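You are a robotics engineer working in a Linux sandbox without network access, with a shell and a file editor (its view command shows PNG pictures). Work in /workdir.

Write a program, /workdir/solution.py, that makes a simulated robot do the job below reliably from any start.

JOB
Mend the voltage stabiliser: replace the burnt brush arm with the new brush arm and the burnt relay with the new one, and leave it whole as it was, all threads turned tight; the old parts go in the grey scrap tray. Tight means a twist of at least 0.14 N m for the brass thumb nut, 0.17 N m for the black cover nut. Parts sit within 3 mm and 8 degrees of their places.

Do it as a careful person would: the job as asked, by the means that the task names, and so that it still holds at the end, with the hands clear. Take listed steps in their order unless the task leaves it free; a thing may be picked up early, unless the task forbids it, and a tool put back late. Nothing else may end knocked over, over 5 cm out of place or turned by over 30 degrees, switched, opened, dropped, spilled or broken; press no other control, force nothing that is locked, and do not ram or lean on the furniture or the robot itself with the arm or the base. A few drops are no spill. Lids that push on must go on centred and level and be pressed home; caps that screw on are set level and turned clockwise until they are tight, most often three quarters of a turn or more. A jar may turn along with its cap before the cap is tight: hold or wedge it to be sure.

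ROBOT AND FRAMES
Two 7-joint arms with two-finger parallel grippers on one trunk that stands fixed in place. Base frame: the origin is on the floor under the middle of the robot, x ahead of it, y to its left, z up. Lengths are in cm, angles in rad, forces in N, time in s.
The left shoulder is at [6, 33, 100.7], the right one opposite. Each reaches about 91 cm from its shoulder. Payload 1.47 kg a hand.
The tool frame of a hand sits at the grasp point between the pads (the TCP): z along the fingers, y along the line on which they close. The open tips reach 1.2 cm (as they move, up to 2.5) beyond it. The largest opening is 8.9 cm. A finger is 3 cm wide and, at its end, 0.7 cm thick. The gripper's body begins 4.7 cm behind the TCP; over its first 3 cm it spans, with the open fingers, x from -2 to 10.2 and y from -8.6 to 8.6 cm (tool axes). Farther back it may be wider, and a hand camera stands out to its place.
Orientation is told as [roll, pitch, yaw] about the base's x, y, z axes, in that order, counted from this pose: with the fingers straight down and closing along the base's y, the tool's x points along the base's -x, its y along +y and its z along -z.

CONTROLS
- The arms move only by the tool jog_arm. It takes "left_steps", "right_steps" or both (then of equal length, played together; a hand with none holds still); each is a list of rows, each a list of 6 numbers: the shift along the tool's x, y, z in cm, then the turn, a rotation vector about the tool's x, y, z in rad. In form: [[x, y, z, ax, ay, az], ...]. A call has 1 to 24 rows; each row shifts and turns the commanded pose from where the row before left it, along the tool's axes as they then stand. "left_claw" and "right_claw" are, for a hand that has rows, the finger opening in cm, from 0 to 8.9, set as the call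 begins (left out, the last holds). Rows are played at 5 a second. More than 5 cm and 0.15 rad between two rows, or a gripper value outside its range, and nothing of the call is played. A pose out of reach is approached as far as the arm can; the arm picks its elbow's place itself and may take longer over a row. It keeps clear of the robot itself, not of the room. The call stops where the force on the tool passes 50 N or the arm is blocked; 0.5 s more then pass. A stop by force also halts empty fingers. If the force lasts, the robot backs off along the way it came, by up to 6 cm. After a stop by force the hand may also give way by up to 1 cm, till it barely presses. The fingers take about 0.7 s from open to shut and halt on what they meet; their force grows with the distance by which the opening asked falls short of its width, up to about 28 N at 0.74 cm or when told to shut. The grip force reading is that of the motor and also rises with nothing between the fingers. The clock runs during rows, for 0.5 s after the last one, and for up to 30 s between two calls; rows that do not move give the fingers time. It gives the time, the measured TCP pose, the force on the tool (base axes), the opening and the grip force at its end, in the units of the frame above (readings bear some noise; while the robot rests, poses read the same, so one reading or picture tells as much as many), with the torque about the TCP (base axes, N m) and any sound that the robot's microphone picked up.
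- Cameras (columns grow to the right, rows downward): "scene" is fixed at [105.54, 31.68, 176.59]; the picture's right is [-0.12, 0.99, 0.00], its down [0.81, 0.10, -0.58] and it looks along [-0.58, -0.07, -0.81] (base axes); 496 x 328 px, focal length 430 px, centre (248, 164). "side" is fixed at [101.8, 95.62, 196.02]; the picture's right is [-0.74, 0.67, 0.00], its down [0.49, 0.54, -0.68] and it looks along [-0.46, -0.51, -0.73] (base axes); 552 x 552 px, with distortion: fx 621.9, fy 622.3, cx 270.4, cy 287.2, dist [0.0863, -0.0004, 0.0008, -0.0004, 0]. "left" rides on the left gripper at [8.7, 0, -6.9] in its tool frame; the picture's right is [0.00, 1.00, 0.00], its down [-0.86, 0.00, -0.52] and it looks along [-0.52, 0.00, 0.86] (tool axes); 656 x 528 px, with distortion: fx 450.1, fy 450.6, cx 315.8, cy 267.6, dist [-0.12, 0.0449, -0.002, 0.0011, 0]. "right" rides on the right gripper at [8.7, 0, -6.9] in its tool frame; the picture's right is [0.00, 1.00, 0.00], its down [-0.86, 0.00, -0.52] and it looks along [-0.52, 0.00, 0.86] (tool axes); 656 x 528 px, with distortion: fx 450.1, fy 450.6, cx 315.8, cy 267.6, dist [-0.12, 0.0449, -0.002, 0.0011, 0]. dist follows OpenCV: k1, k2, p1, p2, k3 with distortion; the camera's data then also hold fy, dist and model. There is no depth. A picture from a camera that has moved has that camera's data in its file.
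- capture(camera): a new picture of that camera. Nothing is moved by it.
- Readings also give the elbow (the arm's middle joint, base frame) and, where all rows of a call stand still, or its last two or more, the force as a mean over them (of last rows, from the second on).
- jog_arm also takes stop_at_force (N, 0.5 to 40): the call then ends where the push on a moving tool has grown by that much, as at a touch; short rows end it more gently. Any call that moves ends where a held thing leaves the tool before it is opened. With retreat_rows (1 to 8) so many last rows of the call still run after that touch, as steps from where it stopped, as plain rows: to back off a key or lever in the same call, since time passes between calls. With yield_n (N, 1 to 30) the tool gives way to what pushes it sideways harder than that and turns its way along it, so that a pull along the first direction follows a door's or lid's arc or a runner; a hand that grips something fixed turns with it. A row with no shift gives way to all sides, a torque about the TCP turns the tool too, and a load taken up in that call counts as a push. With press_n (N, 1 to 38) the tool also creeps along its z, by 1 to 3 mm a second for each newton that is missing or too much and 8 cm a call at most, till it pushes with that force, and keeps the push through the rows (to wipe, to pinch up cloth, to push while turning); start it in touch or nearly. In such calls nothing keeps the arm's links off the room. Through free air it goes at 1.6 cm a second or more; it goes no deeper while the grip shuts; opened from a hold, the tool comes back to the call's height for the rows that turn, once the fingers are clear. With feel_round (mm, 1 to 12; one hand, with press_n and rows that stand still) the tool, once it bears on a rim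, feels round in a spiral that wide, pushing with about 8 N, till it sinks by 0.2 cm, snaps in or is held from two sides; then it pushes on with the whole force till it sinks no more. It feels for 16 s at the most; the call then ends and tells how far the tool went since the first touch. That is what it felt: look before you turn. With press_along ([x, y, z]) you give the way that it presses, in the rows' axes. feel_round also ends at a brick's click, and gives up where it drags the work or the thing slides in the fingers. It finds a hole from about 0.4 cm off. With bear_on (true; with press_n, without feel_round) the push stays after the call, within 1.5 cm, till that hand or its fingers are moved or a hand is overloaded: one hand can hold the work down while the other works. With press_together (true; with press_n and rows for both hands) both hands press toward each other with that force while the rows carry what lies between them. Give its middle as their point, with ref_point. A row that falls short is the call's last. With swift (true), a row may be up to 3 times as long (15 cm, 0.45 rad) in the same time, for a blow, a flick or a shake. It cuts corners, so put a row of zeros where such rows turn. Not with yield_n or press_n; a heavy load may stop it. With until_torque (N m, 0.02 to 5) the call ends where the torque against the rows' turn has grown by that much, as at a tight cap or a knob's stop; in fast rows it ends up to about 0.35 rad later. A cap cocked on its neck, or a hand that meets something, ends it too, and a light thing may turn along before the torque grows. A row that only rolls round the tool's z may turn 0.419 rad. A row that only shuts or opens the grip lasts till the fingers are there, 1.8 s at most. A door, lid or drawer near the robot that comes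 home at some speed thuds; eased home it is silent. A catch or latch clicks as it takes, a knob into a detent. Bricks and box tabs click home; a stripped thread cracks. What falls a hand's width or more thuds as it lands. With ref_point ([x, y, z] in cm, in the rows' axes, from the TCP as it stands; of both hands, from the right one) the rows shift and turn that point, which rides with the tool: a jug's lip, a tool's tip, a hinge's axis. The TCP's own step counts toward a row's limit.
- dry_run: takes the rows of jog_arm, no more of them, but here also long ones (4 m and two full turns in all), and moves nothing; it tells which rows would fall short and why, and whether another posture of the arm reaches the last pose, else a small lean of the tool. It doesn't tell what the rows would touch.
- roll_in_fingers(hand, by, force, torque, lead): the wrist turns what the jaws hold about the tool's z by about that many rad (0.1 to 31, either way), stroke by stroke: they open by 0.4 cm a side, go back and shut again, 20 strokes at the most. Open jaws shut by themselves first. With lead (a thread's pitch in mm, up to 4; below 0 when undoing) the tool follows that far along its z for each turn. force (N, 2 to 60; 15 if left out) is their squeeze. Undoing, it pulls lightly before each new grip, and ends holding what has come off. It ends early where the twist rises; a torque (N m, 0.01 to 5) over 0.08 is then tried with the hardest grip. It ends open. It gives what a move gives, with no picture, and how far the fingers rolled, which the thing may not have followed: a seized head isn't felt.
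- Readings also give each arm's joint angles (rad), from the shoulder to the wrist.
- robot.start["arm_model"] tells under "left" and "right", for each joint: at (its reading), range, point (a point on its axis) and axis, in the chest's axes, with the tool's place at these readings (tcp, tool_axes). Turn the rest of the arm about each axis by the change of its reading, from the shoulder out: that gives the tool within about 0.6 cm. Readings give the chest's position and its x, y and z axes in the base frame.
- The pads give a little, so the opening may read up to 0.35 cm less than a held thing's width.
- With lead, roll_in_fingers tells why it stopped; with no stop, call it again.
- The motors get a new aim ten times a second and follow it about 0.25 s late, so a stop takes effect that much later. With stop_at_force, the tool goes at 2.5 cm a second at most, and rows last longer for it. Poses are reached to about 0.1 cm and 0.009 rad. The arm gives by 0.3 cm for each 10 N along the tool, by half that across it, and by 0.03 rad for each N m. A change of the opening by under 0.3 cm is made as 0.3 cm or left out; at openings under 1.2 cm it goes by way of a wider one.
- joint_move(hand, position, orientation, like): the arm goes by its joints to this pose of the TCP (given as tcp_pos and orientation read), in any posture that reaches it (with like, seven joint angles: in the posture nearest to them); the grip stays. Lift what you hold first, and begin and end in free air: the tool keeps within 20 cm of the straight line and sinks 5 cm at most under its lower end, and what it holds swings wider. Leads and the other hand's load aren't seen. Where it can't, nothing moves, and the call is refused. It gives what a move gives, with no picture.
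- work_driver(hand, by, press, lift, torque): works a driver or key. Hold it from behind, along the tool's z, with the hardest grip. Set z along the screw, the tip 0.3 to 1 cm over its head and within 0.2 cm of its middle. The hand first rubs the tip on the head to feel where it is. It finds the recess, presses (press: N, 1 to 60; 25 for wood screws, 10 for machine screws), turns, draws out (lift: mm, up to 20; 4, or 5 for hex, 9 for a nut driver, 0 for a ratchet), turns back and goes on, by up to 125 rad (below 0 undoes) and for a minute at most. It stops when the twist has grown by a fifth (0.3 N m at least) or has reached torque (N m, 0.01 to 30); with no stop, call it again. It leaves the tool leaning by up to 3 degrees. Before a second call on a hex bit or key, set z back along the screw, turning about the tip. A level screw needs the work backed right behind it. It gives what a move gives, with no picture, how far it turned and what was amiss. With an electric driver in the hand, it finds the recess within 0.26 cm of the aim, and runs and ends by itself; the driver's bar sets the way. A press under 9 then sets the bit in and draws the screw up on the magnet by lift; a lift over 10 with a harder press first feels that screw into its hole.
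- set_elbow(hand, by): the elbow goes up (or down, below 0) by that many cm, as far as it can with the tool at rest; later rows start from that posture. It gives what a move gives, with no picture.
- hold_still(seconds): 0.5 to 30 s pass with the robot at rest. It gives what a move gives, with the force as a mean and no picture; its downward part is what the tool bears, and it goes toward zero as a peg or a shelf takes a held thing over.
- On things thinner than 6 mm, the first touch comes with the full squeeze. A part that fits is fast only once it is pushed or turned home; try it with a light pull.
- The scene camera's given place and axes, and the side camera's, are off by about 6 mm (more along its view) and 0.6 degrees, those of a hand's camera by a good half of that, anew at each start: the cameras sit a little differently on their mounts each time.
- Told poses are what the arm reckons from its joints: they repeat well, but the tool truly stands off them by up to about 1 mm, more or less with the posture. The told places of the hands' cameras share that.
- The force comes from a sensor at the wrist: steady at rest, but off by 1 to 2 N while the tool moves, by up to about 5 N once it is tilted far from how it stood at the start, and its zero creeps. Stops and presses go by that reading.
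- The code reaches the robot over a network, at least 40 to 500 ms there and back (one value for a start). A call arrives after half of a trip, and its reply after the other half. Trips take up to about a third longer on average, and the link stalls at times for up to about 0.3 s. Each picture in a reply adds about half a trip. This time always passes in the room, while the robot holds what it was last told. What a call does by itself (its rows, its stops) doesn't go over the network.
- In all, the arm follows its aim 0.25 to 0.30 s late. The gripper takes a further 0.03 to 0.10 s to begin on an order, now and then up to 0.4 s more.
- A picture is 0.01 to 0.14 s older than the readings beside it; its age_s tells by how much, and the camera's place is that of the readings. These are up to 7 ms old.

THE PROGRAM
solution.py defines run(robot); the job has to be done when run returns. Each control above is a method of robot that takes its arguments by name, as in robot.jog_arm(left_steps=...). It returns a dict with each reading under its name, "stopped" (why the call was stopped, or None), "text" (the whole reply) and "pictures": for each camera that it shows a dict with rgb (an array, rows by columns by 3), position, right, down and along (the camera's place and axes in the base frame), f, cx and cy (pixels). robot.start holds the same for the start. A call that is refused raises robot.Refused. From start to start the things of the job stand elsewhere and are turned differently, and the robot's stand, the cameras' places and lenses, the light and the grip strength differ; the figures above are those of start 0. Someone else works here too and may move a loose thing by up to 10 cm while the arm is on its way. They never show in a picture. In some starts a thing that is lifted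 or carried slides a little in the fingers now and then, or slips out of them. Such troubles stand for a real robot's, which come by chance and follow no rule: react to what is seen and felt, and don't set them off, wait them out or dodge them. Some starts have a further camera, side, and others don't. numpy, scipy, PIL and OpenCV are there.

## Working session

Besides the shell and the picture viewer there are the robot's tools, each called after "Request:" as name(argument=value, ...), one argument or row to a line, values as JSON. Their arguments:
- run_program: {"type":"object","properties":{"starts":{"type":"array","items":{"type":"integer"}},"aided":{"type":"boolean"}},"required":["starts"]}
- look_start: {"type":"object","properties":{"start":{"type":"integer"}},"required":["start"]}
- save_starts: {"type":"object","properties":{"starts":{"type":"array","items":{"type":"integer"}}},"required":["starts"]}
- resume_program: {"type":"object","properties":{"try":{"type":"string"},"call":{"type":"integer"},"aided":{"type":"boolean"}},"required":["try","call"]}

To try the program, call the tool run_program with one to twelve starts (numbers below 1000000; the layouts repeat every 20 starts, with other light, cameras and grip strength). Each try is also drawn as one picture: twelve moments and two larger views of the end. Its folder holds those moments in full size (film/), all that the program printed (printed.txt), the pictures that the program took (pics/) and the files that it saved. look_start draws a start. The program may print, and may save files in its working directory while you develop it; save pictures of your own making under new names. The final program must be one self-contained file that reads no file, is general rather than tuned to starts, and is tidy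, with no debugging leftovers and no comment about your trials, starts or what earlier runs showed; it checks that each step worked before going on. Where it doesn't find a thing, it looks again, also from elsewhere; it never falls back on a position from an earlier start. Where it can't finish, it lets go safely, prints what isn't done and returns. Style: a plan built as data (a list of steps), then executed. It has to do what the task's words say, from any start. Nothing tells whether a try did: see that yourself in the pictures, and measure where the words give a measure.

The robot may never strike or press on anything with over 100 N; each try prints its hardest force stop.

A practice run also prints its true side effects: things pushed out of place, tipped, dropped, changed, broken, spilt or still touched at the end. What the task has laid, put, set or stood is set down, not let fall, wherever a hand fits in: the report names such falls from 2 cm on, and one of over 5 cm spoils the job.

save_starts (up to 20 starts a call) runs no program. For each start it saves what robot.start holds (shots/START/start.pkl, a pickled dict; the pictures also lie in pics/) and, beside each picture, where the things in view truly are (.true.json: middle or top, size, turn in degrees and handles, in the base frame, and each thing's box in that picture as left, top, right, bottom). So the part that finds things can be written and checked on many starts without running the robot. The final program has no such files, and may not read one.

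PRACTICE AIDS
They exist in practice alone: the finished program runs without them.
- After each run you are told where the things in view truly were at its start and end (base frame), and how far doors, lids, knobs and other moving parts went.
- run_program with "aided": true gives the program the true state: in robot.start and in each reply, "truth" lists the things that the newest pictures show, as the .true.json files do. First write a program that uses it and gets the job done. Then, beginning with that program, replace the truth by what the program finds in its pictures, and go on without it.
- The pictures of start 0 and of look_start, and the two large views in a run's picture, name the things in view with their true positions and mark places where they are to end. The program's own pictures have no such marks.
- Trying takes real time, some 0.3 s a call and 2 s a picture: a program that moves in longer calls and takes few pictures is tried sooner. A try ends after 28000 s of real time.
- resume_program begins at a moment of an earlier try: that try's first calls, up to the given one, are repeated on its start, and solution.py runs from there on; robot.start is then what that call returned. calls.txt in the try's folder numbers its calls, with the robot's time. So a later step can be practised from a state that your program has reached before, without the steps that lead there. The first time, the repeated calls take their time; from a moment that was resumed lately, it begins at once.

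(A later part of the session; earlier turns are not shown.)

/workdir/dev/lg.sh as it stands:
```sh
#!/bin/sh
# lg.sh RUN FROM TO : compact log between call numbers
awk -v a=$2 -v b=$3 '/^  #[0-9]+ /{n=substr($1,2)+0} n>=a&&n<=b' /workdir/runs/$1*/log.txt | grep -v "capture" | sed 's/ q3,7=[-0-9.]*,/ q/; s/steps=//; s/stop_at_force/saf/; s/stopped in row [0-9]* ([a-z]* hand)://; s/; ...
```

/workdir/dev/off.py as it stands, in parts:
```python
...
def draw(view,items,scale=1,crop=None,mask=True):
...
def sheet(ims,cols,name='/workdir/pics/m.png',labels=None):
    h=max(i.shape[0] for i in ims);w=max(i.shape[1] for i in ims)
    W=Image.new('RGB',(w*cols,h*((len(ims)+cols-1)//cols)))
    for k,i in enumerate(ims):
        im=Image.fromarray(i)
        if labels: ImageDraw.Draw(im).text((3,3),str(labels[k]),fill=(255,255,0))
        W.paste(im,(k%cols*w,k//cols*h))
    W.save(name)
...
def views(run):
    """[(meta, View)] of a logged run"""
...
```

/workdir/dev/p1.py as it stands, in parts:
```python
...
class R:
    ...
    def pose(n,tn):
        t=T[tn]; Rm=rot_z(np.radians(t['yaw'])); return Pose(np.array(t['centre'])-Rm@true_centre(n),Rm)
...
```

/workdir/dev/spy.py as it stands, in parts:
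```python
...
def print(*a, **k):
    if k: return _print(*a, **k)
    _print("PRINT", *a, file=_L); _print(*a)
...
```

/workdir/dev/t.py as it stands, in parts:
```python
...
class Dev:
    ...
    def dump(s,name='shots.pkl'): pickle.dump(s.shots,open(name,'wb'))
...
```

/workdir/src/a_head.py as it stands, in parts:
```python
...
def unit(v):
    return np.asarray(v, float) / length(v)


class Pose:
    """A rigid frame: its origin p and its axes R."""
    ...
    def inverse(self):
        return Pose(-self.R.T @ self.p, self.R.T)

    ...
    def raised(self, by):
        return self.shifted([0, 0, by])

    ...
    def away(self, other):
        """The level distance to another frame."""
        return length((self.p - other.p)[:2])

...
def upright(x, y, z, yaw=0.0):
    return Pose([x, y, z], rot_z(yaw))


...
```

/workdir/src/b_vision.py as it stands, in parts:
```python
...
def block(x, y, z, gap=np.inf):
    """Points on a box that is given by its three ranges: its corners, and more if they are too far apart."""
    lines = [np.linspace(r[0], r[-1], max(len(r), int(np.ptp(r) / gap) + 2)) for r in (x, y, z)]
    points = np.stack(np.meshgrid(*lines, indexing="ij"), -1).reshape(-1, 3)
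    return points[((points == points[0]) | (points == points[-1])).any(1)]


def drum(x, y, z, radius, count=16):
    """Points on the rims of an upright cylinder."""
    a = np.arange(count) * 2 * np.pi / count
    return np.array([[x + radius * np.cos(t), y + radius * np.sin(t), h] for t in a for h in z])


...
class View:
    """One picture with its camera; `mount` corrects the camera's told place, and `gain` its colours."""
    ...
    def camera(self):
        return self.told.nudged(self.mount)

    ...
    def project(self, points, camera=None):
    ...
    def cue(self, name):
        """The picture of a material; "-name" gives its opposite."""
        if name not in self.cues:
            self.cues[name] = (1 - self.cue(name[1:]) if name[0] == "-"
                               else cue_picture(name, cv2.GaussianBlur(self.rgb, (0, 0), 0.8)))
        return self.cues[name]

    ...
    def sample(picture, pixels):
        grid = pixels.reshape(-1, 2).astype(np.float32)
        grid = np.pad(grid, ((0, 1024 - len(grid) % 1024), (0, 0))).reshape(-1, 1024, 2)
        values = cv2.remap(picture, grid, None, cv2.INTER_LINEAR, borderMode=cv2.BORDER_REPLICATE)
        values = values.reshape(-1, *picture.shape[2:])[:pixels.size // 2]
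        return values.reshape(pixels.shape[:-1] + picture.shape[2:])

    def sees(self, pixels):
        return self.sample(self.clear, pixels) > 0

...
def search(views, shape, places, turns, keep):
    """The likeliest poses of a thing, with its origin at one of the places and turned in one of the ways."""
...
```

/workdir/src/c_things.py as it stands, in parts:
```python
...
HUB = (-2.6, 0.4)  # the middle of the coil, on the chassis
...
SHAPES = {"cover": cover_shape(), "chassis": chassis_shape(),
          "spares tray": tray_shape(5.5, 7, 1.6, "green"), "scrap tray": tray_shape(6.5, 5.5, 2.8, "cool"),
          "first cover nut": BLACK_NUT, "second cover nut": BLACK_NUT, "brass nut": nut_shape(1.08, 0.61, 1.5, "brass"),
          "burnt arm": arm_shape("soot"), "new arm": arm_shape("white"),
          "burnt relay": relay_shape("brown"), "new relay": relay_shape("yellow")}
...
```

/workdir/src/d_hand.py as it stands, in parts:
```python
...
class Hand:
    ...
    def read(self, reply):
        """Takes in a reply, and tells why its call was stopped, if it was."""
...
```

```bash
cd /workdir && sh dev/lg.sh 041_start315 490 560 170 | grep -v "look_at>travel" | head -60; grep -h -A3 "check_scrapped\|TRUE burnt relay" runs/041*/log.txt | grep "match burnt relay n8" | cut -c1-150 | head -20
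cat > /tmp/a.py <<'E'
exec(open('/workdir/dev/off.py').read())
V=views('041_start316'); V=[v for v in V if v.m['n'] in (540,542,544,547)]
ims=[]
for v in V:
    p=upright(52.1,-15.6,76.75,np.radians(-139))
    ims.append(draw(v,[(SHAPES['burnt relay'].edges,p)],1.5,240))
for v in V:
    w=View.__new__(View); w.__dict__=dict(v.__dict__); w.rgb=np.dstack([255*v.cue('brown'),255*v.cue('yellow'),0*v.cue('brown')])
    ims.append(draw(w,[(SHAPES['burnt relay'].edges,p)],1.5,240))
sheet(ims,4)
E
python /tmp/a.py
```

```text
 #490 t827.9 fetch>unplug 5:[0,0,-0.3] > p[44.96,15.36,83.05] F[8.86,-1.32,-20.63] Tz-0.04 w2.8 q0.377 
 #491 t829.5 fetch>unplug 5:[0,0,-0.3] > p[44.97,15.22,84.29] F[0.2,0.45,-0.4] Tz0.01 w2.8 q0.37 heard: pop
 #492 t831.3 unplug>move 6:[0.02,-0.02,-8.0] > p[44.96,15.18,92.34] F[0.2,0.4,-0.3] Tz-0.01 w2.8 q0.323 
 #493 t832.6 stand_by>travel 3:[-0.57,-6.98,-1.77] > p[44.93,22.22,94.1] F[0.1,0.5,-0.5] Tz0.0 w2.8 q0.15 
FORCED DROP burnt relay
 #494 t834.0 stand_by>travel 2:[0] claw=3.4 > p[44.9,22.19,94.12] F[0.26,0.3,-0.37] Tz0.0 w3.4 q0.152 heard: thud, thud
 #495 t835.4 stand_by>travel 2:[0] claw=0.0 > p[44.96,22.18,94.05] F[0.24,0.34,-0.23] Tz0.01 w0.0 q0.152 
TROUBLE the part slipped from the fingers @ stand_by>travel>arrive>follow>jog>read
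PRINT Trying again, because the part slipped from the fingers.
 #496 t836.6 recover 3:[0] > p[44.94,22.19,94.07] F[0.17,0.32,-0.18] Tz0.01 w0.0 q0.152 
 #497 t837.8 recover>claw 1:[0] claw=3.8 > p[44.91,22.17,94.09] F[0.12,0.35,-0.19] Tz0.0 w3.8 q0.152 
 #498 t839.8 recover>feel 7:[0.01,-0.01,-3.0] saf=15 > p[44.98,22.2,97.07] F[0.2,0.6,0.0] Tz0.0 w3.8 q0.148 
 #499 t841.8 stand_by>travel 7:[-1.16,-13.95,1.19] > p[44.99,36.19,95.9] F[0.4,0.5,-0.1] Tz-0.01 w3.8 q-0.162 
 #500 t842.9 release_chassis>relax 2:[0.06,2.12,-0.69,-0.05,0,0.02] -> r p[38.31,12.5,86.48] F[1.3,-2.4,3.2] Tz0.29 w0.0 q-1.765 
 #501 t845.1 release_chassis>move 8:[0.03,8.69,-4.94] -> r p[38.28,12.53,96.43] F[0.8,-2.0,2.1] Tz0.27 w0.0 q-2.108 
 #502 t849.6 release_chassis>swing joint_move -> r p[27.95,-52.1,105.79] F[-0.1,-0.2,0.1] Tz0.0 w0.0 q1.232 
 match chassis n5 (46.19,20.08,75.89 y-94.6 t0.0) -> (46.22,20.09,75.89 y-94.5 t0.0) mid[46.22, 20.09, 76.31] g0.76
 match burnt relay n18 (46.99,21.82,82.24 y100.0 t0.0) -> (46.54,22.51,83.79 y41.1 t2.4) mid[46.6, 22.55, 85.44] g0.33
 match burnt relay n8 (46.54,22.51,83.79 y41.1 t2.4) -> (46.37,22.38,83.66 y40.7 t5.7) mid[46.51, 22.46, 85.3] g0.33
 match burnt relay n8 (46.37,22.38,83.66 y40.7 t5.7) -> (46.61,22.26,83.53 y39.4 t9.8) mid[46.82, 22.45, 85.16] g0.27
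 match burnt relay n18 (47.31,22.06,83.15 y140.0 t0.0) -> (45.54,22.31,84.50 y74.9 t84.1) mid[47.12, 21.89, 84.67] g0.30
 match burnt relay n8 (45.54,22.31,84.50 y74.9 t84.1) -> (45.62,22.44,84.35 y74.9 t78.9) mid[47.19, 22.02, 84.66] g0.32
 match chassis n5 (46.22,20.09,75.89 y-94.5 t0.0) -> (46.21,20.11,75.89 y-94.6 t0.0) mid[46.21, 20.11, 76.31] g0.88
 match burnt relay n18 (49.39,23.42,80.89 y100.0 t0.0) -> (44.55,21.06,78.17 y126.9 t4.5) mid[44.64, 20.97, 79.82] g0.33
 match burnt relay n8 (44.55,21.06,78.17 y126.9 t4.5) -> (44.75,20.85,81.39 y-56.5 t177.0) mid[44.72, 20.93, 79.74] g0.41
 match burnt relay n8 (44.75,20.85,81.39 y-56.5 t177.0) -> (44.71,20.77,81.22 y-60.1 t174.4) mid[44.57, 20.85, 79.58] g0.35
 match burnt relay n18 (44.72,20.53,77.59 y150.0 t0.0) -> (45.74,19.96,79.55 y-159.9 t85.5) mid[44.42, 20.94, 79.68] g0.39
 match burnt relay n8 (45.74,19.96,79.55 y-159.9 t85.5) -> (45.73,19.96,79.44 y17.9 t84.9) mid[44.41, 20.95, 79.59] g0.38
 match burnt relay n18 (44.99,25.82,81.89 y60.0 t0.0) -> (44.29,24.28,83.36 y-158.1 t93.7) mid[45.0, 25.77, 83.26] g0.43
 match burnt relay n8 (44.29,24.28,83.36 y-158.1 t93.7) -> (44.32,24.27,83.44 y-165.9 t94.1) mid[45.02, 25.76, 83.32] g0.41
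 match burnt relay n8 (44.32,24.27,83.44 y-165.9 t94.1) -> (44.15,24.24,83.07 y5.2 t87.8) mid[44.91, 25.71, 83.14] g0.17
 match burnt relay n18 (45.02,24.96,81.67 y20.0 t0.0) -> (43.23,23.64,82.69 y35.0 t85.1) mid[44.25, 24.93, 82.83] g0.24
 match burnt relay n8 (43.23,23.64,82.69 y35.0 t85.1) -> (43.18,23.47,82.57 y63.0 t82.8) mid[44.19, 24.76, 82.78] g0.26
 match chassis n5 (46.21,20.11,75.89 y-94.6 t0.0) -> (46.18,20.05,75.89 y-94.5 t0.0) mid[46.18, 20.05, 76.31] g0.57
 match chassis n9 (46.21,23.22,75.89 y85.4 t0.0) -> (46.18,20.06,75.89 y-94.5 t0.0) mid[46.18, 20.06, 76.31] g0.18
 match chassis n5 (46.18,20.06,75.89 y-94.5 t0.0) -> (46.18,20.06,75.89 y-94.5 t0.0) mid[46.18, 20.06, 76.31] g0.18
 match burnt relay n18 (44.19,19.02,79.09 y110.0 t0.0) -> (44.62,17.88,80.66 y-119.2 t91.5) mid[44.17, 19.47, 80.62] g0.58
 match burnt relay n8 (44.62,17.88,80.66 y-119.2 t91.5) -> (44.61,18.06,80.63 y-106.2 t95.8) mid[44.17, 19.65, 80.47] g0.59
 cpu 1.5
 match burnt relay n8 (44.61,18.06,80.63 y-106.2 t95.8) -> (44.51,18.19,80.54 y54.5 t95.3) mid[44.21, 19.81, 80.39] g0.25
 match burnt relay n18 (44.17,20.45,78.32 y160.0 t0.0) -> (44.24,22.05,80.80 y155.0 t94.4) mid[44.37, 20.41, 80.67] g0.35
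 match burnt relay n8 (44.24,22.05,80.80 y155.0 t94.4) -> (44.49,18.79,80.54 y155.5 t84.9) mid[44.35, 20.43, 80.69] g0.35
     match burnt relay n8 (69.98,-11.73,77.14 y-126.6 t86.4) -> (67.30,-9.79,77.33 y-126.2 t93.7) mid[68.63, -10.76, 77.23] g0.96
     match burnt relay n8 (56.43,-29.15,76.62 y129.2 t2.3) -> (56.46,-29.14,76.61 y130.4 t1.0) mid[56.47, -29.16, 78.26] g0.77
     match burnt relay n8 (59.85,-21.89,76.86 y134.5 t0.7) -> (59.85,-21.89,76.86 y134.5 t0.7) mid[59.86, -21.91, 78.51] g0.78
     match burnt relay n8 (63.58,-30.04,77.50 y-151.2 t91.1) -> (62.03,-27.12,77.63 y-150.7 t89.2) mid[62.83, -28.56, 77.65] g0.95
     match burnt relay n8 (47.02,-20.97,75.69 y-138.4 t89.6) -> (47.01,-20.97,75.69 y-139.4 t89.7) mid[48.02, -22.28, 75.7] g0.78
     match burnt relay n8 (46.63,-24.08,76.66 y37.2 t1.0) -> (46.63,-24.08,76.66 y37.2 t1.0) mid[46.6, -24.08, 78.31] g0.46
     match burnt relay n8 (51.91,-15.36,76.40 y41.5 t1.1) -> (51.91,-15.36,76.40 y41.5 t1.1) mid[51.89, -15.33, 78.05] g0.28
```

View /workdir/pics/m.png

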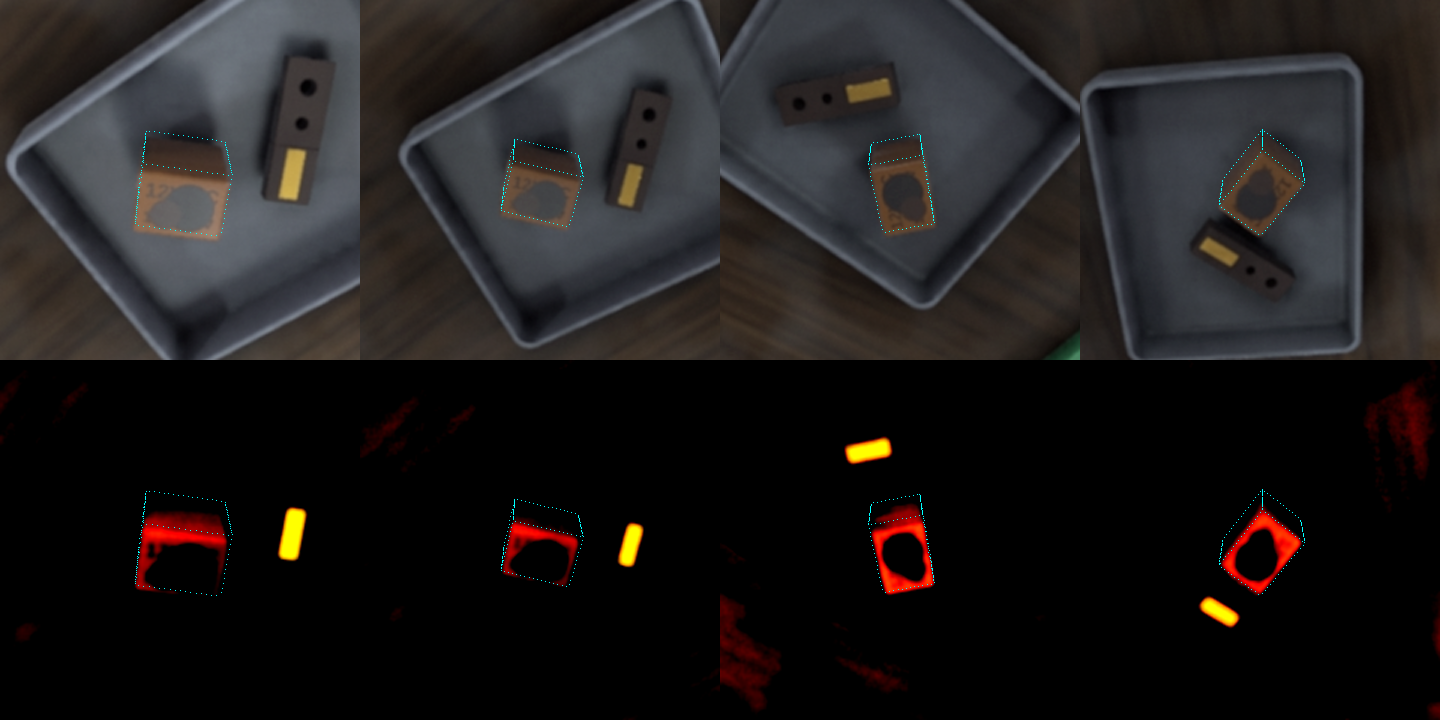

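```bash
cd /workdir && sh dev/lg.sh 041_start315 560 700 170 | grep -v "look_at>travel" | grep -v "g0.[0-3]\|chassis\|tray" | head -40
cat > dev/c1.py <<'E'
# colours of the relays' faces, the coil, the wood and the tray, from true poses
exec(open('/workdir/dev/off.py').read())
rows={}
def add(k,v,P):
    px=v.project(P); ok=v.sees(px)
    if ok.sum(): rows.setdefault(k,[]).append(v.sample(cv2.GaussianBlur(v.rgb,(0,0),0.8),px)[ok])
body=np.array([[-1.4,-1.05,0],[1.4,1.05,3.3]]); g=np.linspace(-0.8,0.8,7)
def faces(pose,v):
    mid=body.mean(0); half=(body[1]-body[0])/2; eye=pose.inverse()@v.camera.p
    for ax in range(3):
        for s in(1,-1):
            n=np.eye(3)[ax]*s; c=mid+n*half
            if unit(eye-c)@n<0.35: continue
            i,j=[a for a in range(3) if a!=ax]
            yield ('top' if ax==2 else 'side'),pose@np.array([c+a*half[i]*np.eye(3)[i]+b*half[j]*np.eye(3)[j] for a in g for b in g])
ims=[]
for d in sorted(glob.glob('/workdir/runs/0[34]*/views.pkl')):
    run=d.split('/')[-2]
    if run[:3] not in('032','033','034','041','031'): continue
    try: V=views(run)
    except Exception: continue
    got=0
    for v in V:
        if v.m['cam']!='left' or v.m['n']<60: continue
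        T={t['name']:t for t in v.m['truth'] or [] if 'centre' in t}
        for nm in('burnt relay','new relay'):
            t=T.get(nm)
            if t and t['tilt']<3 and v.m['held']!=nm and 'cover' not in v.m['fitted'] and v.tool.away(Pose(t['centre']))<6 and 8<v.tool.p[2]-t['centre'][2]<22:
                p=upright(*t['centre'],np.radians(t['yaw'])).raised(-1.3)
                for k,P in faces(p,v):
                    if k=='top' or t['centre'][2]<79.5: add(nm+' '+k,v,P)
        if 'cover' not in v.m['fitted'] and 'brass nut' in v.m['at'] and v.tool.away(v.m['at']['chassis'])<4 and v.tool.p[2]>90 and not v.m['held']:
            add('coil',v,v.m['at']['chassis']@drum(*HUB,(5,),3.4,24))
        if v.tool.away(v.m['at']['scrap tray'])<6 and v.tool.p[2]>88:
            add('tray',v,v.m['at']['scrap tray']@block((-5,5),(-4.2,4.2),(0.4,),1)[:20]); add('wood',v,v.m['at']['scrap tray']@block((-9,9),(-8,8),(0,))[::2])
pickle.dump(rows,open('/tmp/rows.pkl','wb'))
for k,r in rows.items():
    c=np.concatenate(r); t=c.sum(1); w=(c[:,0]-c[:,1])/(t+40); y=(c[:,1]-c[:,2])/(t+40); q=[5,25,50,75,95]
    print(f'{k:18}{len(r):4}','tot',np.percentile(t,q).round(),'warm',np.percentile(w,q).round(3),'yel',np.percentile(y,q).round(3),'sum',np.percentile(w+y,q).round(2))
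E
python dev/c1.py
```

```text
 match cover n5 (52.97,46.04,75.09 y85.1 t0.0) -> (53.03,46.02,75.09 y85.2 t0.0) mid[53.03, 46.02, 85.99] g0.92
 match burnt relay n18 (49.79,26.62,80.89 y100.0 t0.0) -> (49.84,26.65,81.21 y172.9 t5.5) mid[49.79, 26.8, 82.85] g0.44
 match burnt relay n8 (49.84,26.65,81.21 y172.9 t5.5) -> (49.85,26.66,81.24 y173.7 t5.6) mid[49.81, 26.82, 82.88] g0.48
 match burnt relay n8 (64.69,3.07,77.98 y-7.7 t83.3) -> (64.74,3.07,77.93 y-9.0 t83.1) mid[64.56, 1.44, 78.13] g0.45
 cpu 1.7
 match burnt relay n18 (63.76,1.44,76.98 y80.0 t0.0) -> (63.91,1.56,77.52 y85.0 t0.2) mid[63.91, 1.56, 79.17] g0.82
 match burnt relay n8 (63.91,1.56,77.52 y85.0 t0.2) -> (63.91,1.57,80.82 y-95.0 t179.8) mid[63.91, 1.56, 79.17] g0.82
 cpu 1.7
 #581 t1014.9 descend>travel 22:[0.01,0.48,3.99,0,0.01,-2.91] claw=3.9 > p[63.72,1.43,86.12] F[0.1,0.3,0.0] Tz0.01 w3.88 q0.552 
 #582 t1016.3 descend>feel 4:[0.06,-0.09,1.8] saf=7 > p[63.88,1.55,84.28] F[0.2,0.0,-0.2] Tz0.03 w3.88 q0.552 
 match burnt relay n5 (63.91,1.56,80.82 y-95.0 t180.0) -> (63.90,1.57,80.82 y-95.7 t180.0) mid[63.9, 1.57, 79.17] g0.91
 #584 t1017.4 reach>move 2:[-0.05,0.01,0,0,0,0.01] > p[63.85,1.5,84.31] F[0.3,-0.1,-0.1] Tz0.01 w3.88 q0.539 
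 #585 t1019.6 reach>feel 8:[-0.02,-0.05,3.18,0.01,0,0.0] saf=6 > p[63.86,1.61,81.1] F[0.4,0.3,0.0] Tz0.01 w3.88 q0.55 
 #586 t1020.4 reach>settle 1:[-0.03,0.07,-0.03] > p[63.79,1.57,81.23] F[0.3,0.3,-0.2] Tz0.02 w3.88 q0.552 
 #587 t1021.2 reach>settle 1:[0.03,0.02,0.07] > p[63.79,1.56,81.14] F[0.1,0.2,-0.4] Tz0.01 w3.88 q0.543 
 #588 t1022.0 reach>settle 1:[0.02,0.01,0] > p[63.87,1.52,81.09] F[0.1,0.2,-0.1] Tz0.01 w3.88 q0.55 
 #589 t1023.0 shut_on>claw 1:[0] claw=0.0 > p[63.85,1.53,81.08] F[0.19,0.21,0.0] Tz0.01 w2.8 q0.55 
 match burnt relay n4 (63.90,1.54,80.84 y-95.6 t179.9) -> (63.71,1.56,80.75 y-95.6 t177.3) mid[63.79, 1.55, 79.11] g0.74
 #591 t1024.5 lift_out>feel 4:[0,0,-1.2] saf=9 > p[63.84,1.54,82.32] F[0.2,0.1,-0.5] Tz0.01 w2.8 q0.546 
 TRUE new relay 63.8 1.5 80.2 -95.0 0
 match burnt relay n4 (63.71,1.58,82.00 y-95.6 t177.3) -> (63.73,1.58,82.02 y-95.6 t177.4) mid[63.8, 1.57, 80.37] g0.74
 match burnt relay n4 (63.71,1.58,82.00 y-95.6 t177.3) -> (63.73,1.58,82.02 y-95.6 t177.4) mid[63.8, 1.57, 80.37] g0.74
 GRASP burnt relay [-0.12 0. 0.08] [ 0.01 0. -0.01] -0.0 
 #593 t1026.0 travel>move 4:[0,0,-3.3] > p[63.82,1.48,85.52] F[0.3,0.3,-0.3] Tz0.02 w2.8 q0.538 
 TRUE new relay 54.2 -15.6 89.0 -135.0 0
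 #596 t1030.1 descend>travel 4:[-0.48,-2.45,7.29,0,0,-0.01] > p[55.77,-13.57,83.76] F[0.1,-0.1,-0.4] Tz0.03 w2.8 q0.138 
 TRUE new relay 55.7 -13.5 81.6 -135.0 0
 #598 t1031.4 descend>travel 2:[0.14,-0.11,1.26] > p[55.97,-13.62,82.58] F[0.5,0.3,-0.4] Tz0.01 w2.8 q0.138 
 #599 t1032.4 descend>feel 2:[-0.04,-0.01,0.6] saf=7 > p[55.92,-13.59,81.96] F[0.0,0.3,-0.4] Tz0.02 w2.8 q0.143 
 #600 t1033.6 set_down>tare 3:[0] > p[55.91,-13.59,81.99] F[0.16,0.31,-0.44] Tz0.02 w2.8 q0.143 
 #601 t1035.5 set_down>feel 6:[0.03,-0.04,1.71,0.01,0,0.01] saf=4 > p[55.97,-13.56,80.58] F[0.3,0.1,0.1] Tz0.02 w2.8 q0.145 STOP 
 #602 t1036.5 let_go>claw 1:[0] claw=3.9 > p[55.97,-13.56,80.57] F[0.34,0.25,-0.1] Tz0.02 w3.88 q0.145 
 #603 t1038.0 travel>move 5:[0.03,-0.02,-5.05] > p[55.93,-13.63,85.6] F[0.2,0.5,-0.3] Tz0.0 w3.88 q0.129 
 TRUE new relay 55.9 -13.5 78.4 -135.0 0
 match burnt relay n18 (55.44,-13.00,75.14 y40.0 t0.0) -> (56.06,-13.46,76.94 y46.2 t0.5) mid[56.04, -13.46, 78.59] g0.95
 match burnt relay n8 (56.06,-13.46,76.94 y46.2 t0.5) -> (56.03,-13.46,80.24 y-133.8 t179.5) mid[56.04, -13.46, 78.59] g0.95
STEP 13 ('plug_in', 'new relay') call 605 t1039.5 level 75.89
 match new relay n18 (56.31,-12.84,77.74 y40.0 t0.0) -> (56.07,-13.55,77.01 y46.2 t0.2) mid[56.06, -13.55, 78.66] g0.94
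 match new relay n8 (56.07,-13.55,77.01 y46.2 t0.2) -> (56.07,-13.55,77.01 y46.1 t0.2) mid[56.06, -13.55, 78.66] g0.94
 match new relay n8 (56.07,-13.55,77.01 y46.1 t0.2) -> (56.04,-13.49,80.31 y-134.2 t179.8) mid[56.04, -13.49, 78.66] g0.93
burnt relay top    317 tot [146. 191. 232. 290. 408.] warm [-0.008  0.01   0.057  0.097  0.117] yel [-0.01   0.003  0.044  0.081  0.101] sum [-0.01  0.01  0.1   0.18  0.22]
coil               598 tot [207. 287. 376. 552. 825.] warm [-0.005  0.057  0.1    0.109  0.119] yel [0.    0.082 0.089 0.095 0.106] sum [0.   0.15 0.19 0.2  0.22]
tray               104 tot [136. 187. 222. 263. 344.] warm [-0.023 -0.019 -0.017 -0.015 -0.01 ] yel [-0.031 -0.025 -0.021 -0.018 -0.013] sum [-0.05 -0.04 -0.04 -0.03 -0.03]
wood               106 tot [106. 143. 177. 236. 578.] warm [-0.013  0.029  0.041  0.054  0.076] yel [-0.017  0.026  0.037  0.049  0.081] sum [-0.03  0.06  0.08  0.1   0.14]
new relay top      213 tot [230. 359. 414. 479. 586.] warm [0.051 0.1   0.134 0.159 0.181] yel [0.004 0.145 0.174 0.193 0.209] sum [0.13 0.26 0.3  0.34 0.38]
new relay side      43 tot [167. 219. 257. 308. 393.] warm [0.115 0.143 0.157 0.171 0.199] yel [0.157 0.204 0.215 0.224 0.237] sum [0.28 0.35 0.37 0.39 0.43]
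burnt relay side     2 tot [ 79. 103. 116. 123. 220.] warm [0.06  0.096 0.106 0.113 0.122] yel [0.029 0.061 0.077 0.09  0.1  ] sum [0.09 0.16 0.18 0.2  0.22]
```

```bash
cd /workdir && sh dev/lg.sh 041_start314 700 772 170 | grep -v "look_at>travel\|PRINT\|settle" | cut -c1-150 | head -120
```

```text
 #700 t1231.7 descend>travel 2:[0.13,0.08,1.37] > p[60.55,19.14,90.29] F[-0.4,1.4,-0.6] Tz0.01 w2.39 q-0.044 
 TRUE black cover nut 60.5 19.1 88.4 -103.0 0
 TRUE black cover nut 49.6 31.0 85.8 -24.0 0
 match first cover nut n4 (60.59,19.18,87.53 y-107.6 t0.9) -> (60.55,19.19,87.51 y-107.6 t0.7) mid[60.54, 19.19, 88.31] g0.62
 match first cover nut n4 (60.59,19.18,87.53 y-107.6 t0.9) -> (60.55,19.19,87.51 y-107.6 t0.7) mid[60.54, 19.19, 88.31] g0.62
 GRASP second cover nut [-0.01 0. 0.02] [-0.03 -0. 0.03] -0.2 
 match cover n5 (55.16,25.15,75.94 y102.7 t0.0) -> (55.13,25.15,75.94 y102.7 t0.0) mid[55.13, 25.15, 86.84] g0.56
 #702 t1233.1 present>move 3:[-0.02,-0.01,0.91,0,0,-0.01] > p[60.56,19.14,89.41] F[-0.2,1.3,-0.4] Tz0.01 w2.39 q-0.035 
 #703 t1234.0 present>tare 1:[0] > p[60.56,19.14,89.43] F[-0.26,1.34,-0.37] Tz0.0 w2.39 q-0.035 
FORCED DROP second cover nut
 #704 t1235.2 present>tare 2:[0] claw=2.99 > p[60.56,19.14,89.43] F[-0.27,1.35,-0.33] Tz0.0 w2.96 q-0.035 
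 #705 t1236.4 present>tare 2:[0] claw=0.0 > p[60.59,19.16,89.45] F[0.21,1.47,-0.16] Tz0.0 w2.31 q-0.035 
TROUBLE the part slipped from the fingers @ attempt>screw_on>present>tare>jog>read
 #706 t1237.6 recover 3:[0] > p[60.59,19.16,89.45] F[0.8,1.7,0.07] Tz0.0 w2.31 q-0.035 
 #707 t1239.7 recover>feel 7:[0.01,0,-3.0] saf=15 > p[60.57,19.15,92.39] F[-0.1,1.2,-0.7] Tz0.0 w2.31 q-0.037 
 #708 t1240.7 present>travel 2:[-0.04,0,2.11] > p[60.5,19.1,90.29] F[-0.2,1.2,-0.6] Tz0.01 w2.31 q-0.035 
 TRUE black cover nut 60.8 18.9 87.4 -111.0 41
 match cover n5 (55.13,25.15,75.94 y102.7 t0.0) -> (55.16,25.16,75.94 y102.7 t0.0) mid[55.16, 25.16, 86.84] g0.65
 match cover n6 (55.13,24.37,75.94 y102.7 t0.0) -> (55.16,25.16,75.94 y102.7 t0.0) mid[55.16, 25.16, 86.84] g0.48
 match cover n5 (55.16,25.16,75.94 y102.7 t0.0) -> (55.16,25.16,75.94 y102.7 t0.0) mid[55.16, 25.16, 86.84] g0.48
 #710 t1242.1 descend>travel 2:[0.02,-0.08,-0.01] > p[60.61,19.16,90.31] F[-0.4,1.3,-0.5] Tz0.0 w2.31 q-0.038 
 TRUE black cover nut 60.9 19.0 87.4 -111.0 41
 match first cover nut n4 (60.64,19.23,87.53 y-107.4 t0.7) -> (60.94,19.14,86.98 y-107.4 t7.4) mid[60.84, 19.17, 87.78] g0.12
 match first cover nut n4 (60.64,19.23,87.53 y-107.4 t0.7) -> (60.94,19.14,86.98 y-107.4 t7.4) mid[60.84, 19.17, 87.78] g0.12
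 GRASP second cover nut [-0.01 0. 0.02] None None 
 match cover n5 (55.16,25.16,75.94 y102.7 t0.0) -> (55.15,25.16,75.94 y102.7 t0.0) mid[55.15, 25.16, 86.84] g0.80
 #712 t1243.6 present>move 3:[-0.05,0.04,0.91] > p[60.56,19.13,89.46] F[-0.3,1.0,1.4] Tz0.01 w2.31 q-0.037 
 #713 t1244.8 present>tare 3:[0] > p[60.56,19.14,89.46] F[-0.14,0.49,1.26] Tz0.01 w2.31 q-0.037 
 #714 t1246.3 thread_on>feel 19:[0,0,2.16] saf=3.5 > p[60.56,19.13,89.46] F[0.7,0.3,0.1] Tz0.0 w2.31 q-0.037 STOP 
 #715 t1248.0 thread_on>press 5:[0] press_n=7 press_along=[-0.0, -0.0, 1.0] > p[60.58,19.13,89.45] F[-1.46,0.59,5.8] Tz0.0 w2.31 q-0.038 
 #716 t1264.8 thread_on>press 2:[0] press_n=7 press_along=[-0.0, 0.0, 1.0] feel_round=4 > p[61.3,18.49,88.82] F[1.01,0.98,6.39] Tz0.0 w2.16 q-0.04 the
 #717 t1266.2 thread_on>ease_off 4:[0.03,-0.02,-0.16] > p[61.29,18.51,88.82] F[-2.57,1.27,6.03] Tz0.02 w2.16 q-0.038 
 #718 t1267.6 thread_on>ease_off 4:[-0.06,0,-0.15] > p[61.27,18.52,88.83] F[1.68,0.32,2.22] Tz0.0 w2.16 q-0.04 
 #719 t1268.9 thread_on>feel 13:[-0.03,0.02,1.53] saf=3.5 > p[61.28,18.52,88.82] F[0.8,0.5,-0.1] Tz0.01 w2.16 q-0.04 STOP 
 #720 t1270.6 thread_on>press 5:[0] press_n=7 press_along=[-0.01, 0.01, 1.0] > p[61.26,18.52,88.82] F[-0.18,0.83,6.01] Tz0.01 w2.16 q-0.038 
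 #721 t1287.4 thread_on>press 2:[0] press_n=7 press_along=[-0.02, 0.01, 1.0] feel_round=4 > p[61.53,18.34,88.82] F[0.14,0.47,6.45] Tz0.02 w2.16 q-0.05
TROUBLE the second cover nut does not go over its stud @ _run_module_as_main>_run_code><module>>run>attempt>screw_on
 #722 t1288.6 recover 3:[0] > p[61.55,18.33,88.82] F[-2.94,1.43,7.83] Tz0.02 w2.16 q-0.052 
 #723 t1290.6 recover>feel 7:[0.04,-0.04,-3.0] saf=15 > p[61.57,18.38,91.37] F[-0.4,0.9,-1.0] Tz0.0 w2.16 q-0.049 
 #724 t1292.7 descend>travel 7:[2.82,9.07,6.61,-0.01,-0.01,0.07] > p[60.94,8.94,84.67] F[-0.3,1.0,-0.8] Tz0.01 w2.16 q0.049 
 #725 t1294.9 descend>feel 8:[0.03,0,3.76] saf=7 > p[60.99,8.95,80.93] F[-0.1,1.0,-0.5] Tz0.01 w2.16 q0.054 
 #726 t1296.1 set_down>tare 3:[0] > p[60.97,8.95,80.94] F[-0.23,1.08,-0.54] Tz0.01 w2.16 q0.054 
 #727 t1298.0 set_down>feel 6:[0.01,0.02,1.73] saf=4 > p[60.98,8.94,79.84] F[-0.4,1.0,0.1] Tz0.01 w2.16 q0.056 STOP 
 #728 t1299.0 let_go>claw 1:[0] claw=3.44 > p[60.97,8.94,79.83] F[-0.27,0.97,-0.34] Tz0.0 w3.43 q0.049 
 #729 t1300.3 travel>move 3:[0,0,-2.41] > p[60.97,8.97,82.23] F[-0.4,1.0,-0.6] Tz0.02 w3.43 q0.045 
 #730 t1301.9 travel>move 5:[0.01,0,-6.62] > p[60.94,8.94,88.83] F[-0.5,1.1,-0.8] Tz0.01 w3.43 q0.037 
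 TRUE new relay 55.2 20.1 80.5 -78.0 0
 TRUE black cover nut 60.9 8.9 77.1 -114.0 90
 TRUE black cover nut 49.6 31.0 85.8 -24.0 0
 match cover n5 (55.15,25.16,75.94 y102.7 t0.0) -> (55.11,25.18,75.94 y102.7 t0.0) mid[55.11, 25.18, 86.84] g0.88
 match first cover nut n5 (61.01,9.01,75.94 y-113.5 t0.0) -> (61.30,8.92,75.94 y-113.5 t0.0) mid[61.3, 8.92, 76.74] g0.55
 match first cover nut n6 (49.21,-3.59,75.94 y-113.5 t0.0) -> (60.43,9.20,75.94 y-113.5 t0.0) mid[60.43, 9.2, 76.74] g0.45
 match first cover nut n5 (60.43,9.20,75.94 y-113.5 t0.0) -> (60.45,9.30,75.94 y-113.5 t0.0) mid[60.45, 9.3, 76.74] g0.49
 #735 t1308.9 descend>travel 4:[0.2,-0.03,6.64,0.01,0,0.05] claw=3.44 > p[61.22,8.91,82.2] F[-0.4,1.1,-0.6] Tz0.0 w3.43 q0.054 
 #736 t1309.9 descend>feel 2:[0.04,0.04,0.96] saf=7 > p[61.25,8.75,81.28] F[-0.3,1.2,-0.3] Tz0.01 w3.43 q0.065 
 match first cover nut n5 (61.30,8.92,75.94 y-113.5 t0.0) -> (61.17,8.95,75.94 y-113.5 t0.0) mid[61.17, 8.95, 76.74] g0.48
 #738 t1311.1 reach>move 2:[-0.05,-0.05,0,-0.01,0,-0.0] > p[61.23,8.93,81.26] F[-0.4,1.1,-0.8] Tz0.01 w3.43 q0.056 
 #739 t1313.2 reach>feel 7:[0.04,0.1,2.51] saf=6 > p[61.24,8.82,78.76] F[-0.2,0.6,-0.7] Tz0.0 w3.43 q0.061 
 #740 t1314.2 shut_on>claw 1:[0] claw=0.0 > p[61.25,8.81,78.77] F[-0.29,0.76,-0.59] Tz0.0 w2.37 q0.061 
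 match first cover nut n4 (61.31,8.88,75.98 y-113.5 t0.1) -> (60.79,9.11,75.87 y-113.5 t12.9) mid[60.95, 9.04, 76.65] g0.32
 #742 t1316.0 lift_out>feel 4:[0,0,-1.2] saf=9 > p[61.24,8.81,80.0] F[-0.2,0.8,-0.8] Tz0.0 w2.37 q0.059 
 #743 t1317.4 travel>move 4:[0,0.01,-4.71] > p[61.27,8.82,84.65] F[-0.3,0.8,-0.6] Tz0.02 w2.37 q0.052 
 #744 t1319.4 present>travel 7:[-4.43,-9.36,-5.69,0,0,-0.11] > p[60.44,19.15,90.37] F[-0.4,0.7,-0.6] Tz0.0 w2.37 q-0.019 
 TRUE black cover nut 60.1 19.1 88.8 -107.0 90
 match cover n5 (55.11,25.18,75.94 y102.7 t0.0) -> (55.17,25.15,75.94 y102.7 t0.0) mid[55.17, 25.15, 86.84] g0.65
 #746 t1320.7 descend>travel 2:[0.1,-0.07,0.04,0,0,0.01] > p[60.54,19.17,90.38] F[-0.3,0.7,-0.7] Tz0.01 w2.37 q-0.03 
 TRUE black cover nut 60.2 19.2 88.8 -107.0 90
 GRASP second cover nut None None None 
 match cover n5 (55.17,25.15,75.94 y102.7 t0.0) -> (55.16,25.14,75.94 y102.7 t0.0) mid[55.16, 25.14, 86.84] g0.69
 #748 t1322.1 present>move 3:[0.01,0,0.97] > p[60.54,19.13,89.37] F[-0.4,0.6,-0.7] Tz0.0 w2.37 q-0.033 
 #749 t1323.4 present>tare 3:[0] > p[60.54,19.14,89.4] F[-0.43,0.87,-0.6] Tz0.0 w2.37 q-0.033 
 #750 t1325.4 thread_on>feel 18:[0.01,-0.01,2.09] saf=3.5 > p[60.59,19.12,88.96] F[-0.6,0.9,-0.5] Tz0.01 w2.37 q-0.033 STOP 
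 #751 t1327.1 thread_on>press 5:[0] press_n=7 press_along=[0.0, -0.0, 1.0] > p[60.63,19.12,88.96] F[-1.68,0.89,5.8] Tz0.01 w2.37 q-0.035 
 #752 t1338.8 thread_on>press 2:[0] press_n=7 press_along=[-0.0, -0.0, 1.0] feel_round=4 > p[60.91,20.02,88.61] F[-0.25,2.03,6.02] Tz0.0 w2.37 q-0.089
 #753 t1340.2 thread_on>ease_off 4:[0,-0.03,-0.23] > p[60.98,20.09,88.79] F[-0.63,0.88,-1.08] Tz-0.01 w2.37 q-0.091 
 #754 t1341.8 thread_on>feel 13:[0,-0.03,1.48] saf=3.5 > p[60.98,20.02,88.57] F[-0.9,0.6,-0.3] Tz-0.01 w2.37 q-0.089 STOP 
 #755 t1342.9 let_go>claw 1:[0] claw=3.44 > p[60.91,20.1,88.6] F[-0.6,0.83,-0.77] Tz0.01 w3.48 q-0.091 
 #756 t1343.9 screw_on>move 2:[0.01,0.04,-2.5] > p[60.93,20.09,91.05] F[-0.7,0.7,-0.8] Tz-0.01 w3.48 q-0.093 
 #757 t1348.7 descend>travel 21:[-0.71,0.17,0.01,0,0.01,-2.68] claw=3.44 > p[60.47,19.15,91.09] F[-0.5,1.0,-0.9] Tz0.0 w3.48 q2.529 
 #758 t1349.6 descend>feel 1:[-0.02,0.06,0.31] saf=7 > p[60.56,19.2,90.79] F[-0.7,0.7,-0.9] Tz0.0 w3.48 q2.531 
 TRUE black cover nut 61.0 20.5 86.1 -109.0 90
 TRUE black cover nut 49.6 31.0 85.8 -24.0 0
 match cover n5 (55.16,25.14,75.94 y102.7 t0.0) -> (55.08,25.17,75.94 y102.7 t0.0) mid[55.08, 25.17, 86.84] g0.89
 #760 t1350.8 reach>move 2:[0.11,-0.13,0,0,-0.01,0.0] > p[60.38,19.22,90.8] F[-0.5,0.8,-0.9] Tz0.0 w3.48 q2.527 
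 #761 t1352.6 reach>feel 7:[-0.03,-0.02,2.62] saf=6 > p[60.48,19.14,89.74] F[-0.7,1.0,1.1] Tz0.0 w3.48 q2.527 STOP 
TROUBLE the fingers met something on their way to the second cover nut @ _run_code><module>>run>attempt>screw_on>reach
 #762 t1353.8 recover 3:[0] > p[60.43,19.23,89.73] F[-0.34,0.71,-0.08] Tz-0.01 w3.48 q2.531 
 #763 t1355.8 recover>feel 7:[0,0.02,-3.0] saf=15 > p[60.43,19.18,92.76] F[-0.4,0.6,-0.9] Tz0.0 w3.48 q2.539 
 match cover n5 (55.08,25.17,75.94 y102.7 t0.0) -> (55.08,25.17,75.94 y102.6 t0.0) mid[55.08, 25.17, 86.84] g0.78
 #766 t1359.3 descend>travel 5:[-7.64,2.22,2.45,0,0,-0.51] claw=3.44 > p[60.31,19.2,92.42] F[-0.9,0.7,-1.1] Tz0.0 w3.48 q2.531 
 #767 t1360.8 descend>feel 4:[-0.07,0.06,1.6,-0.01,0,0.0] saf=7 > p[60.44,19.19,90.86] F[-0.9,0.9,-0.8] Tz0.0 w3.48 q2.534 
 match cover n5 (55.08,25.17,75.94 y102.6 t0.0) -> (55.06,25.19,75.94 y102.7 t0.0) mid[55.06, 25.19, 86.84] g0.88
 #769 t1362.0 reach>move 2:[0.04,0.01,0,0.01,0,-0.0] > p[60.43,19.21,90.88] F[-0.5,0.9,-0.7] Tz-0.01 w3.48 q2.524 
 #770 t1363.8 reach>feel 7:[0.03,0.01,2.7,-0.01,0,-0.0] saf=6 > p[60.56,19.19,89.74] F[-0.5,0.6,-0.2] Tz0.0 w3.48 q2.531 STOP 
TROUBLE the fingers met something on their way to the second cover nut @ _run_code><module>>run>attempt>screw_on>reach
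 #771 t1365.0 recover 3:[0] > p[60.42,19.23,89.75] F[-0.36,0.92,-0.44] Tz0.0 w3.48 q2.531 
 #772 t1367.0 recover>feel 7:[0.01,0.01,-3.0] saf=15 > p[60.48,19.29,92.73] F[-0.7,1.0,-1.0] Tz0.0 w3.48 q2.538 
```

```bash
cd /workdir && for r in 031 034 035 036 041; do python dev/drops.py $r 2>/dev/null; done | grep -v " cover  \|not seen" > /tmp/d.txt; wc -l /tmp/d.txt; python - <<'E'
import re
for l in open('/tmp/d.txt'):
    x,y,z=map(float,re.search(r'\((.*?)\)',l).group(1).split(','))
    if abs(x)<9.5 and abs(y)<6 and z<5.5: print(l.rstrip()[:130])
E
cat dev/p3.py; cat dev/p2.py | head -40
```

```text
67 /tmp/d.txt
120 401 burnt relay (  4.9,  3.4, 3.2) yaw  -90 tilt 164 FAIL ['grip the burnt relay']
121 401 burnt relay (  5.0, -4.8, 3.2) yaw    7 tilt 178 FAIL ['grip the burnt relay']
121 715 brass nut   (  2.4,  3.6, 1.5) yaw -135 tilt   0 FAIL ['grip the brass nut']
123 553 new relay   (  5.7, -4.4, 3.2) yaw    1 tilt 172 FAIL ['did not get through']
127 584 brass nut   (  5.3,  4.2, 1.5) yaw   51 tilt   0 FAIL ['grip the brass nut']
132 262 brass nut   ( -5.4, -4.2, 1.8) yaw  166 tilt  90 FAIL ['not to be seen']
132 580 burnt arm   (  5.1,  3.4, 1.9) yaw  145 tilt  97 FAIL ['not to be seen']
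134 290 brass nut   ( -9.2,  4.7, 1.0) yaw  100 tilt  90 OK []
136 263 brass nut   ( -4.4, -4.7, 1.9) yaw -147 tilt  61 FAIL ['not to be seen']
165 526 new relay   (  4.7, -0.4, 5.2) yaw    2 tilt  10 OK []
312 335 new arm     (  6.3,  2.6, 1.8) yaw    7 tilt   9 FAIL ['grip the new arm']
from p1 import *
CASES=[('brass nut',np.eye(3),(2.4,3.9)),('brass nut',np.eye(3),(5.3,4.2)),('brass nut',np.eye(3),(3.5,4.6)),('brass nut',np.eye(3),(3,-4.5)),('brass nut',np.eye(3),(6,-4.5)),('brass nut',np.eye(3),(0.5,-4.5)),('brass nut',np.eye(3),(-7,4.3)),('brass nut',np.eye(3),(5,1.7)),
 ('brass nut',ON_SIDE,(3,4.5)),('brass nut',ON_SIDE,(3,-4.5)),('brass nut',ON_END,(3,4.4)),('brass nut',ON_END,(3,-4.4)),('brass nut',ON_END,(-5.2,-4.5)),
 ('new relay',ON_TOP,(4.9,4.2)),('new relay',ON_TOP,(5,-4.6)),('new relay',rot_z(1.57)@ON_TOP,(4.9,3.4)),('new relay',ON_END,(4,-4.6)),('new relay',ON_END,(3.5,4.5)),('new relay',rot_z(1.57)@ON_SIDE,(4,-4)),
 ('new arm',np.eye(3),(3,-4.6)),('new arm',ON_SIDE,(3,4.4)),('new arm',rot_z(2.5)@ON_SIDE,(4.6,3.4)),('new arm',ON_TOP,(4,-4.5))]
def setup(s):
    job,T=job_for(s)
    job.reserved['cover']=job.free_places("cover", block((-8.6, 8.6), (-6.1, 6.1), (0,), 2))[0]
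    job.fitted-={'cover','first cover nut','second cover nut','brass nut','burnt arm','burnt relay'}
    job.at['cover']=job.reserved['cover'].raised(-.8); del job.at['first cover nut'],job.at['second cover nut']
    return job
def lay(job,n,R0,xy):
    sh=SHAPES[n]; C=job.at['chassis']; Rm=C.R@R0; pose=Pose(C@[*xy,0]-Rm@sh.middle,Rm)
    rel=Relief(job.level,[C@so for so in job.solids['chassis']])
    P=pose@sh.points; m=P.mean(0); P=m+(P-m)*[.85,.85,1]
    job.at[n]=at_rest(sh,pose.raised(-rel.gap(P,0))); return job.at[n]
if __name__=='__main__':
  J=[setup(int(s)) for s in sys.argv[1].split(',')]
  for n,R0,xy in CASES:
    out=[]
    for job in J:
        pose=lay(job,n,R0,xy); rel=job.relief(without=n); G=sorted(grips(SHAPES[n],pose),key=lambda g:g.cost); r='   -    '
        for care in (1,.6,.3,0):
            g=next((g for g in G if job.fits(pose@g.pose,g,rel,care)),None)
            if g: r=f"{care:.1f} c{g.cost:.1f}"; break
        out.append(r); del job.at[n]
    print(f"{n:10s} t{np.degrees(pose.tilt):4.0f} {str(xy):12s} z{(pose@SHAPES[n].middle)[2]-76:.1f}",' | '.join(out),flush=True)
from p1 import *
rng=np.random.default_rng(int(sys.argv[2]) if len(sys.argv)>2 else 0)
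def rests(n):
    sh=SHAPES[n]; R=list(sh.rests)
    if 'relay' in n: R=[np.eye(3),ON_SIDE,ON_END,ON_TOP]
    if 'arm' in n: R=[rot([0,-0.157,0]),ON_TOP,ON_SIDE,ON_SIDE.T,ON_END.T]
    return R
for s in map(int,sys.argv[1].split(',')):
    job,T=job_for(s); h=job.left
    job.reserved['cover']=job.free_places("cover", block((-8.6, 8.6), (-6.1, 6.1), (0,), 2))[0]
    job.fitted-={'cover','first cover nut','second cover nut','brass nut','burnt arm','burnt relay'}
    job.at['cover']=job.reserved['cover'].raised(-.8); del job.at['first cover nut'],job.at['second cover nut']
    for n in ('brass nut','new arm','new relay'):
        for k,R0 in enumerate(rests(n)):
          for where in ('bench','bench','chassis'):
            sh=SHAPES[n]; t0=time.time()
            if where=='bench':
                P=job.free_places(n,np.zeros((1,3))); c=P[rng.integers(min(len(P),600))].p
            else: c=job.at['chassis']@[rng.uniform(3,6.5),rng.uniform(1.5,4)*rng.choice([1,-1.2]),0]
            Rm=rot_z(rng.uniform(0,6.3))@R0; pose=Pose(c-Rm@sh.middle,Rm); job.at[n]=pose; job.held=None
            rel=Relief(job.level,[p@so for m,p in job.at.items() if m!=n for so in job.solids[m]])
            job.at[n]=pose=pose.raised(-rel.gap(pose@sh.points,0)); out=[]
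            for it in range(5):
                relief, seats = job.relief(without=n), [job.seat(n)] * bool(sh.period)
                options = job.choices(n, job.at[n], *seats) if job.at[n].tilt < 0.3 else ()
                g = next((g for g in options if g.cost < 4.4 and job.seating(n, g, g.pose.inverse(), relief, 1.0)), None)
                if g: out.append('OK'); break
                try:
                    options = [(grip, grip.pose.inverse()) for grip in job.choices(n, job.at[n])]
                    if not options: out.append('NOGRIP'); break
                    g,_=job.parking(n,options); t=job.at[n]@g.pose
                    job.held,job.grip,job.grasp=n,g,g.pose.inverse(); _,tool=job.parking(n,[(g,job.grasp)]); job.held=None
                    p=tool@job.grasp; out.append(f"w{g.width}:{np.degrees(np.pi-t.tilt):.0f}>{np.degrees(np.pi-tool.tilt):.0f}=t{np.degrees(p.tilt):.0f}")
                    top=p.R@np.where(np.abs(p.R[2])==np.abs(p.R[2]).max(),np.sign(p.R[2]),0); R=rot(unit(np.cross(top,UP)+1e-9)*np.arccos(min(top[2],1)))@p.R
                    p=at_rest(sh,Pose(p@sh.middle-R@sh.middle,R)); job.at[n]=p.raised(job.level-(p@sh.points)[:,2].min())
                except Trouble as e: out.append('NOPARK'); job.held=None; break
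            print(s,n,k,where,' '.join(out),f'{time.time()-t0:.0f}s')
        del job.at[n]
```

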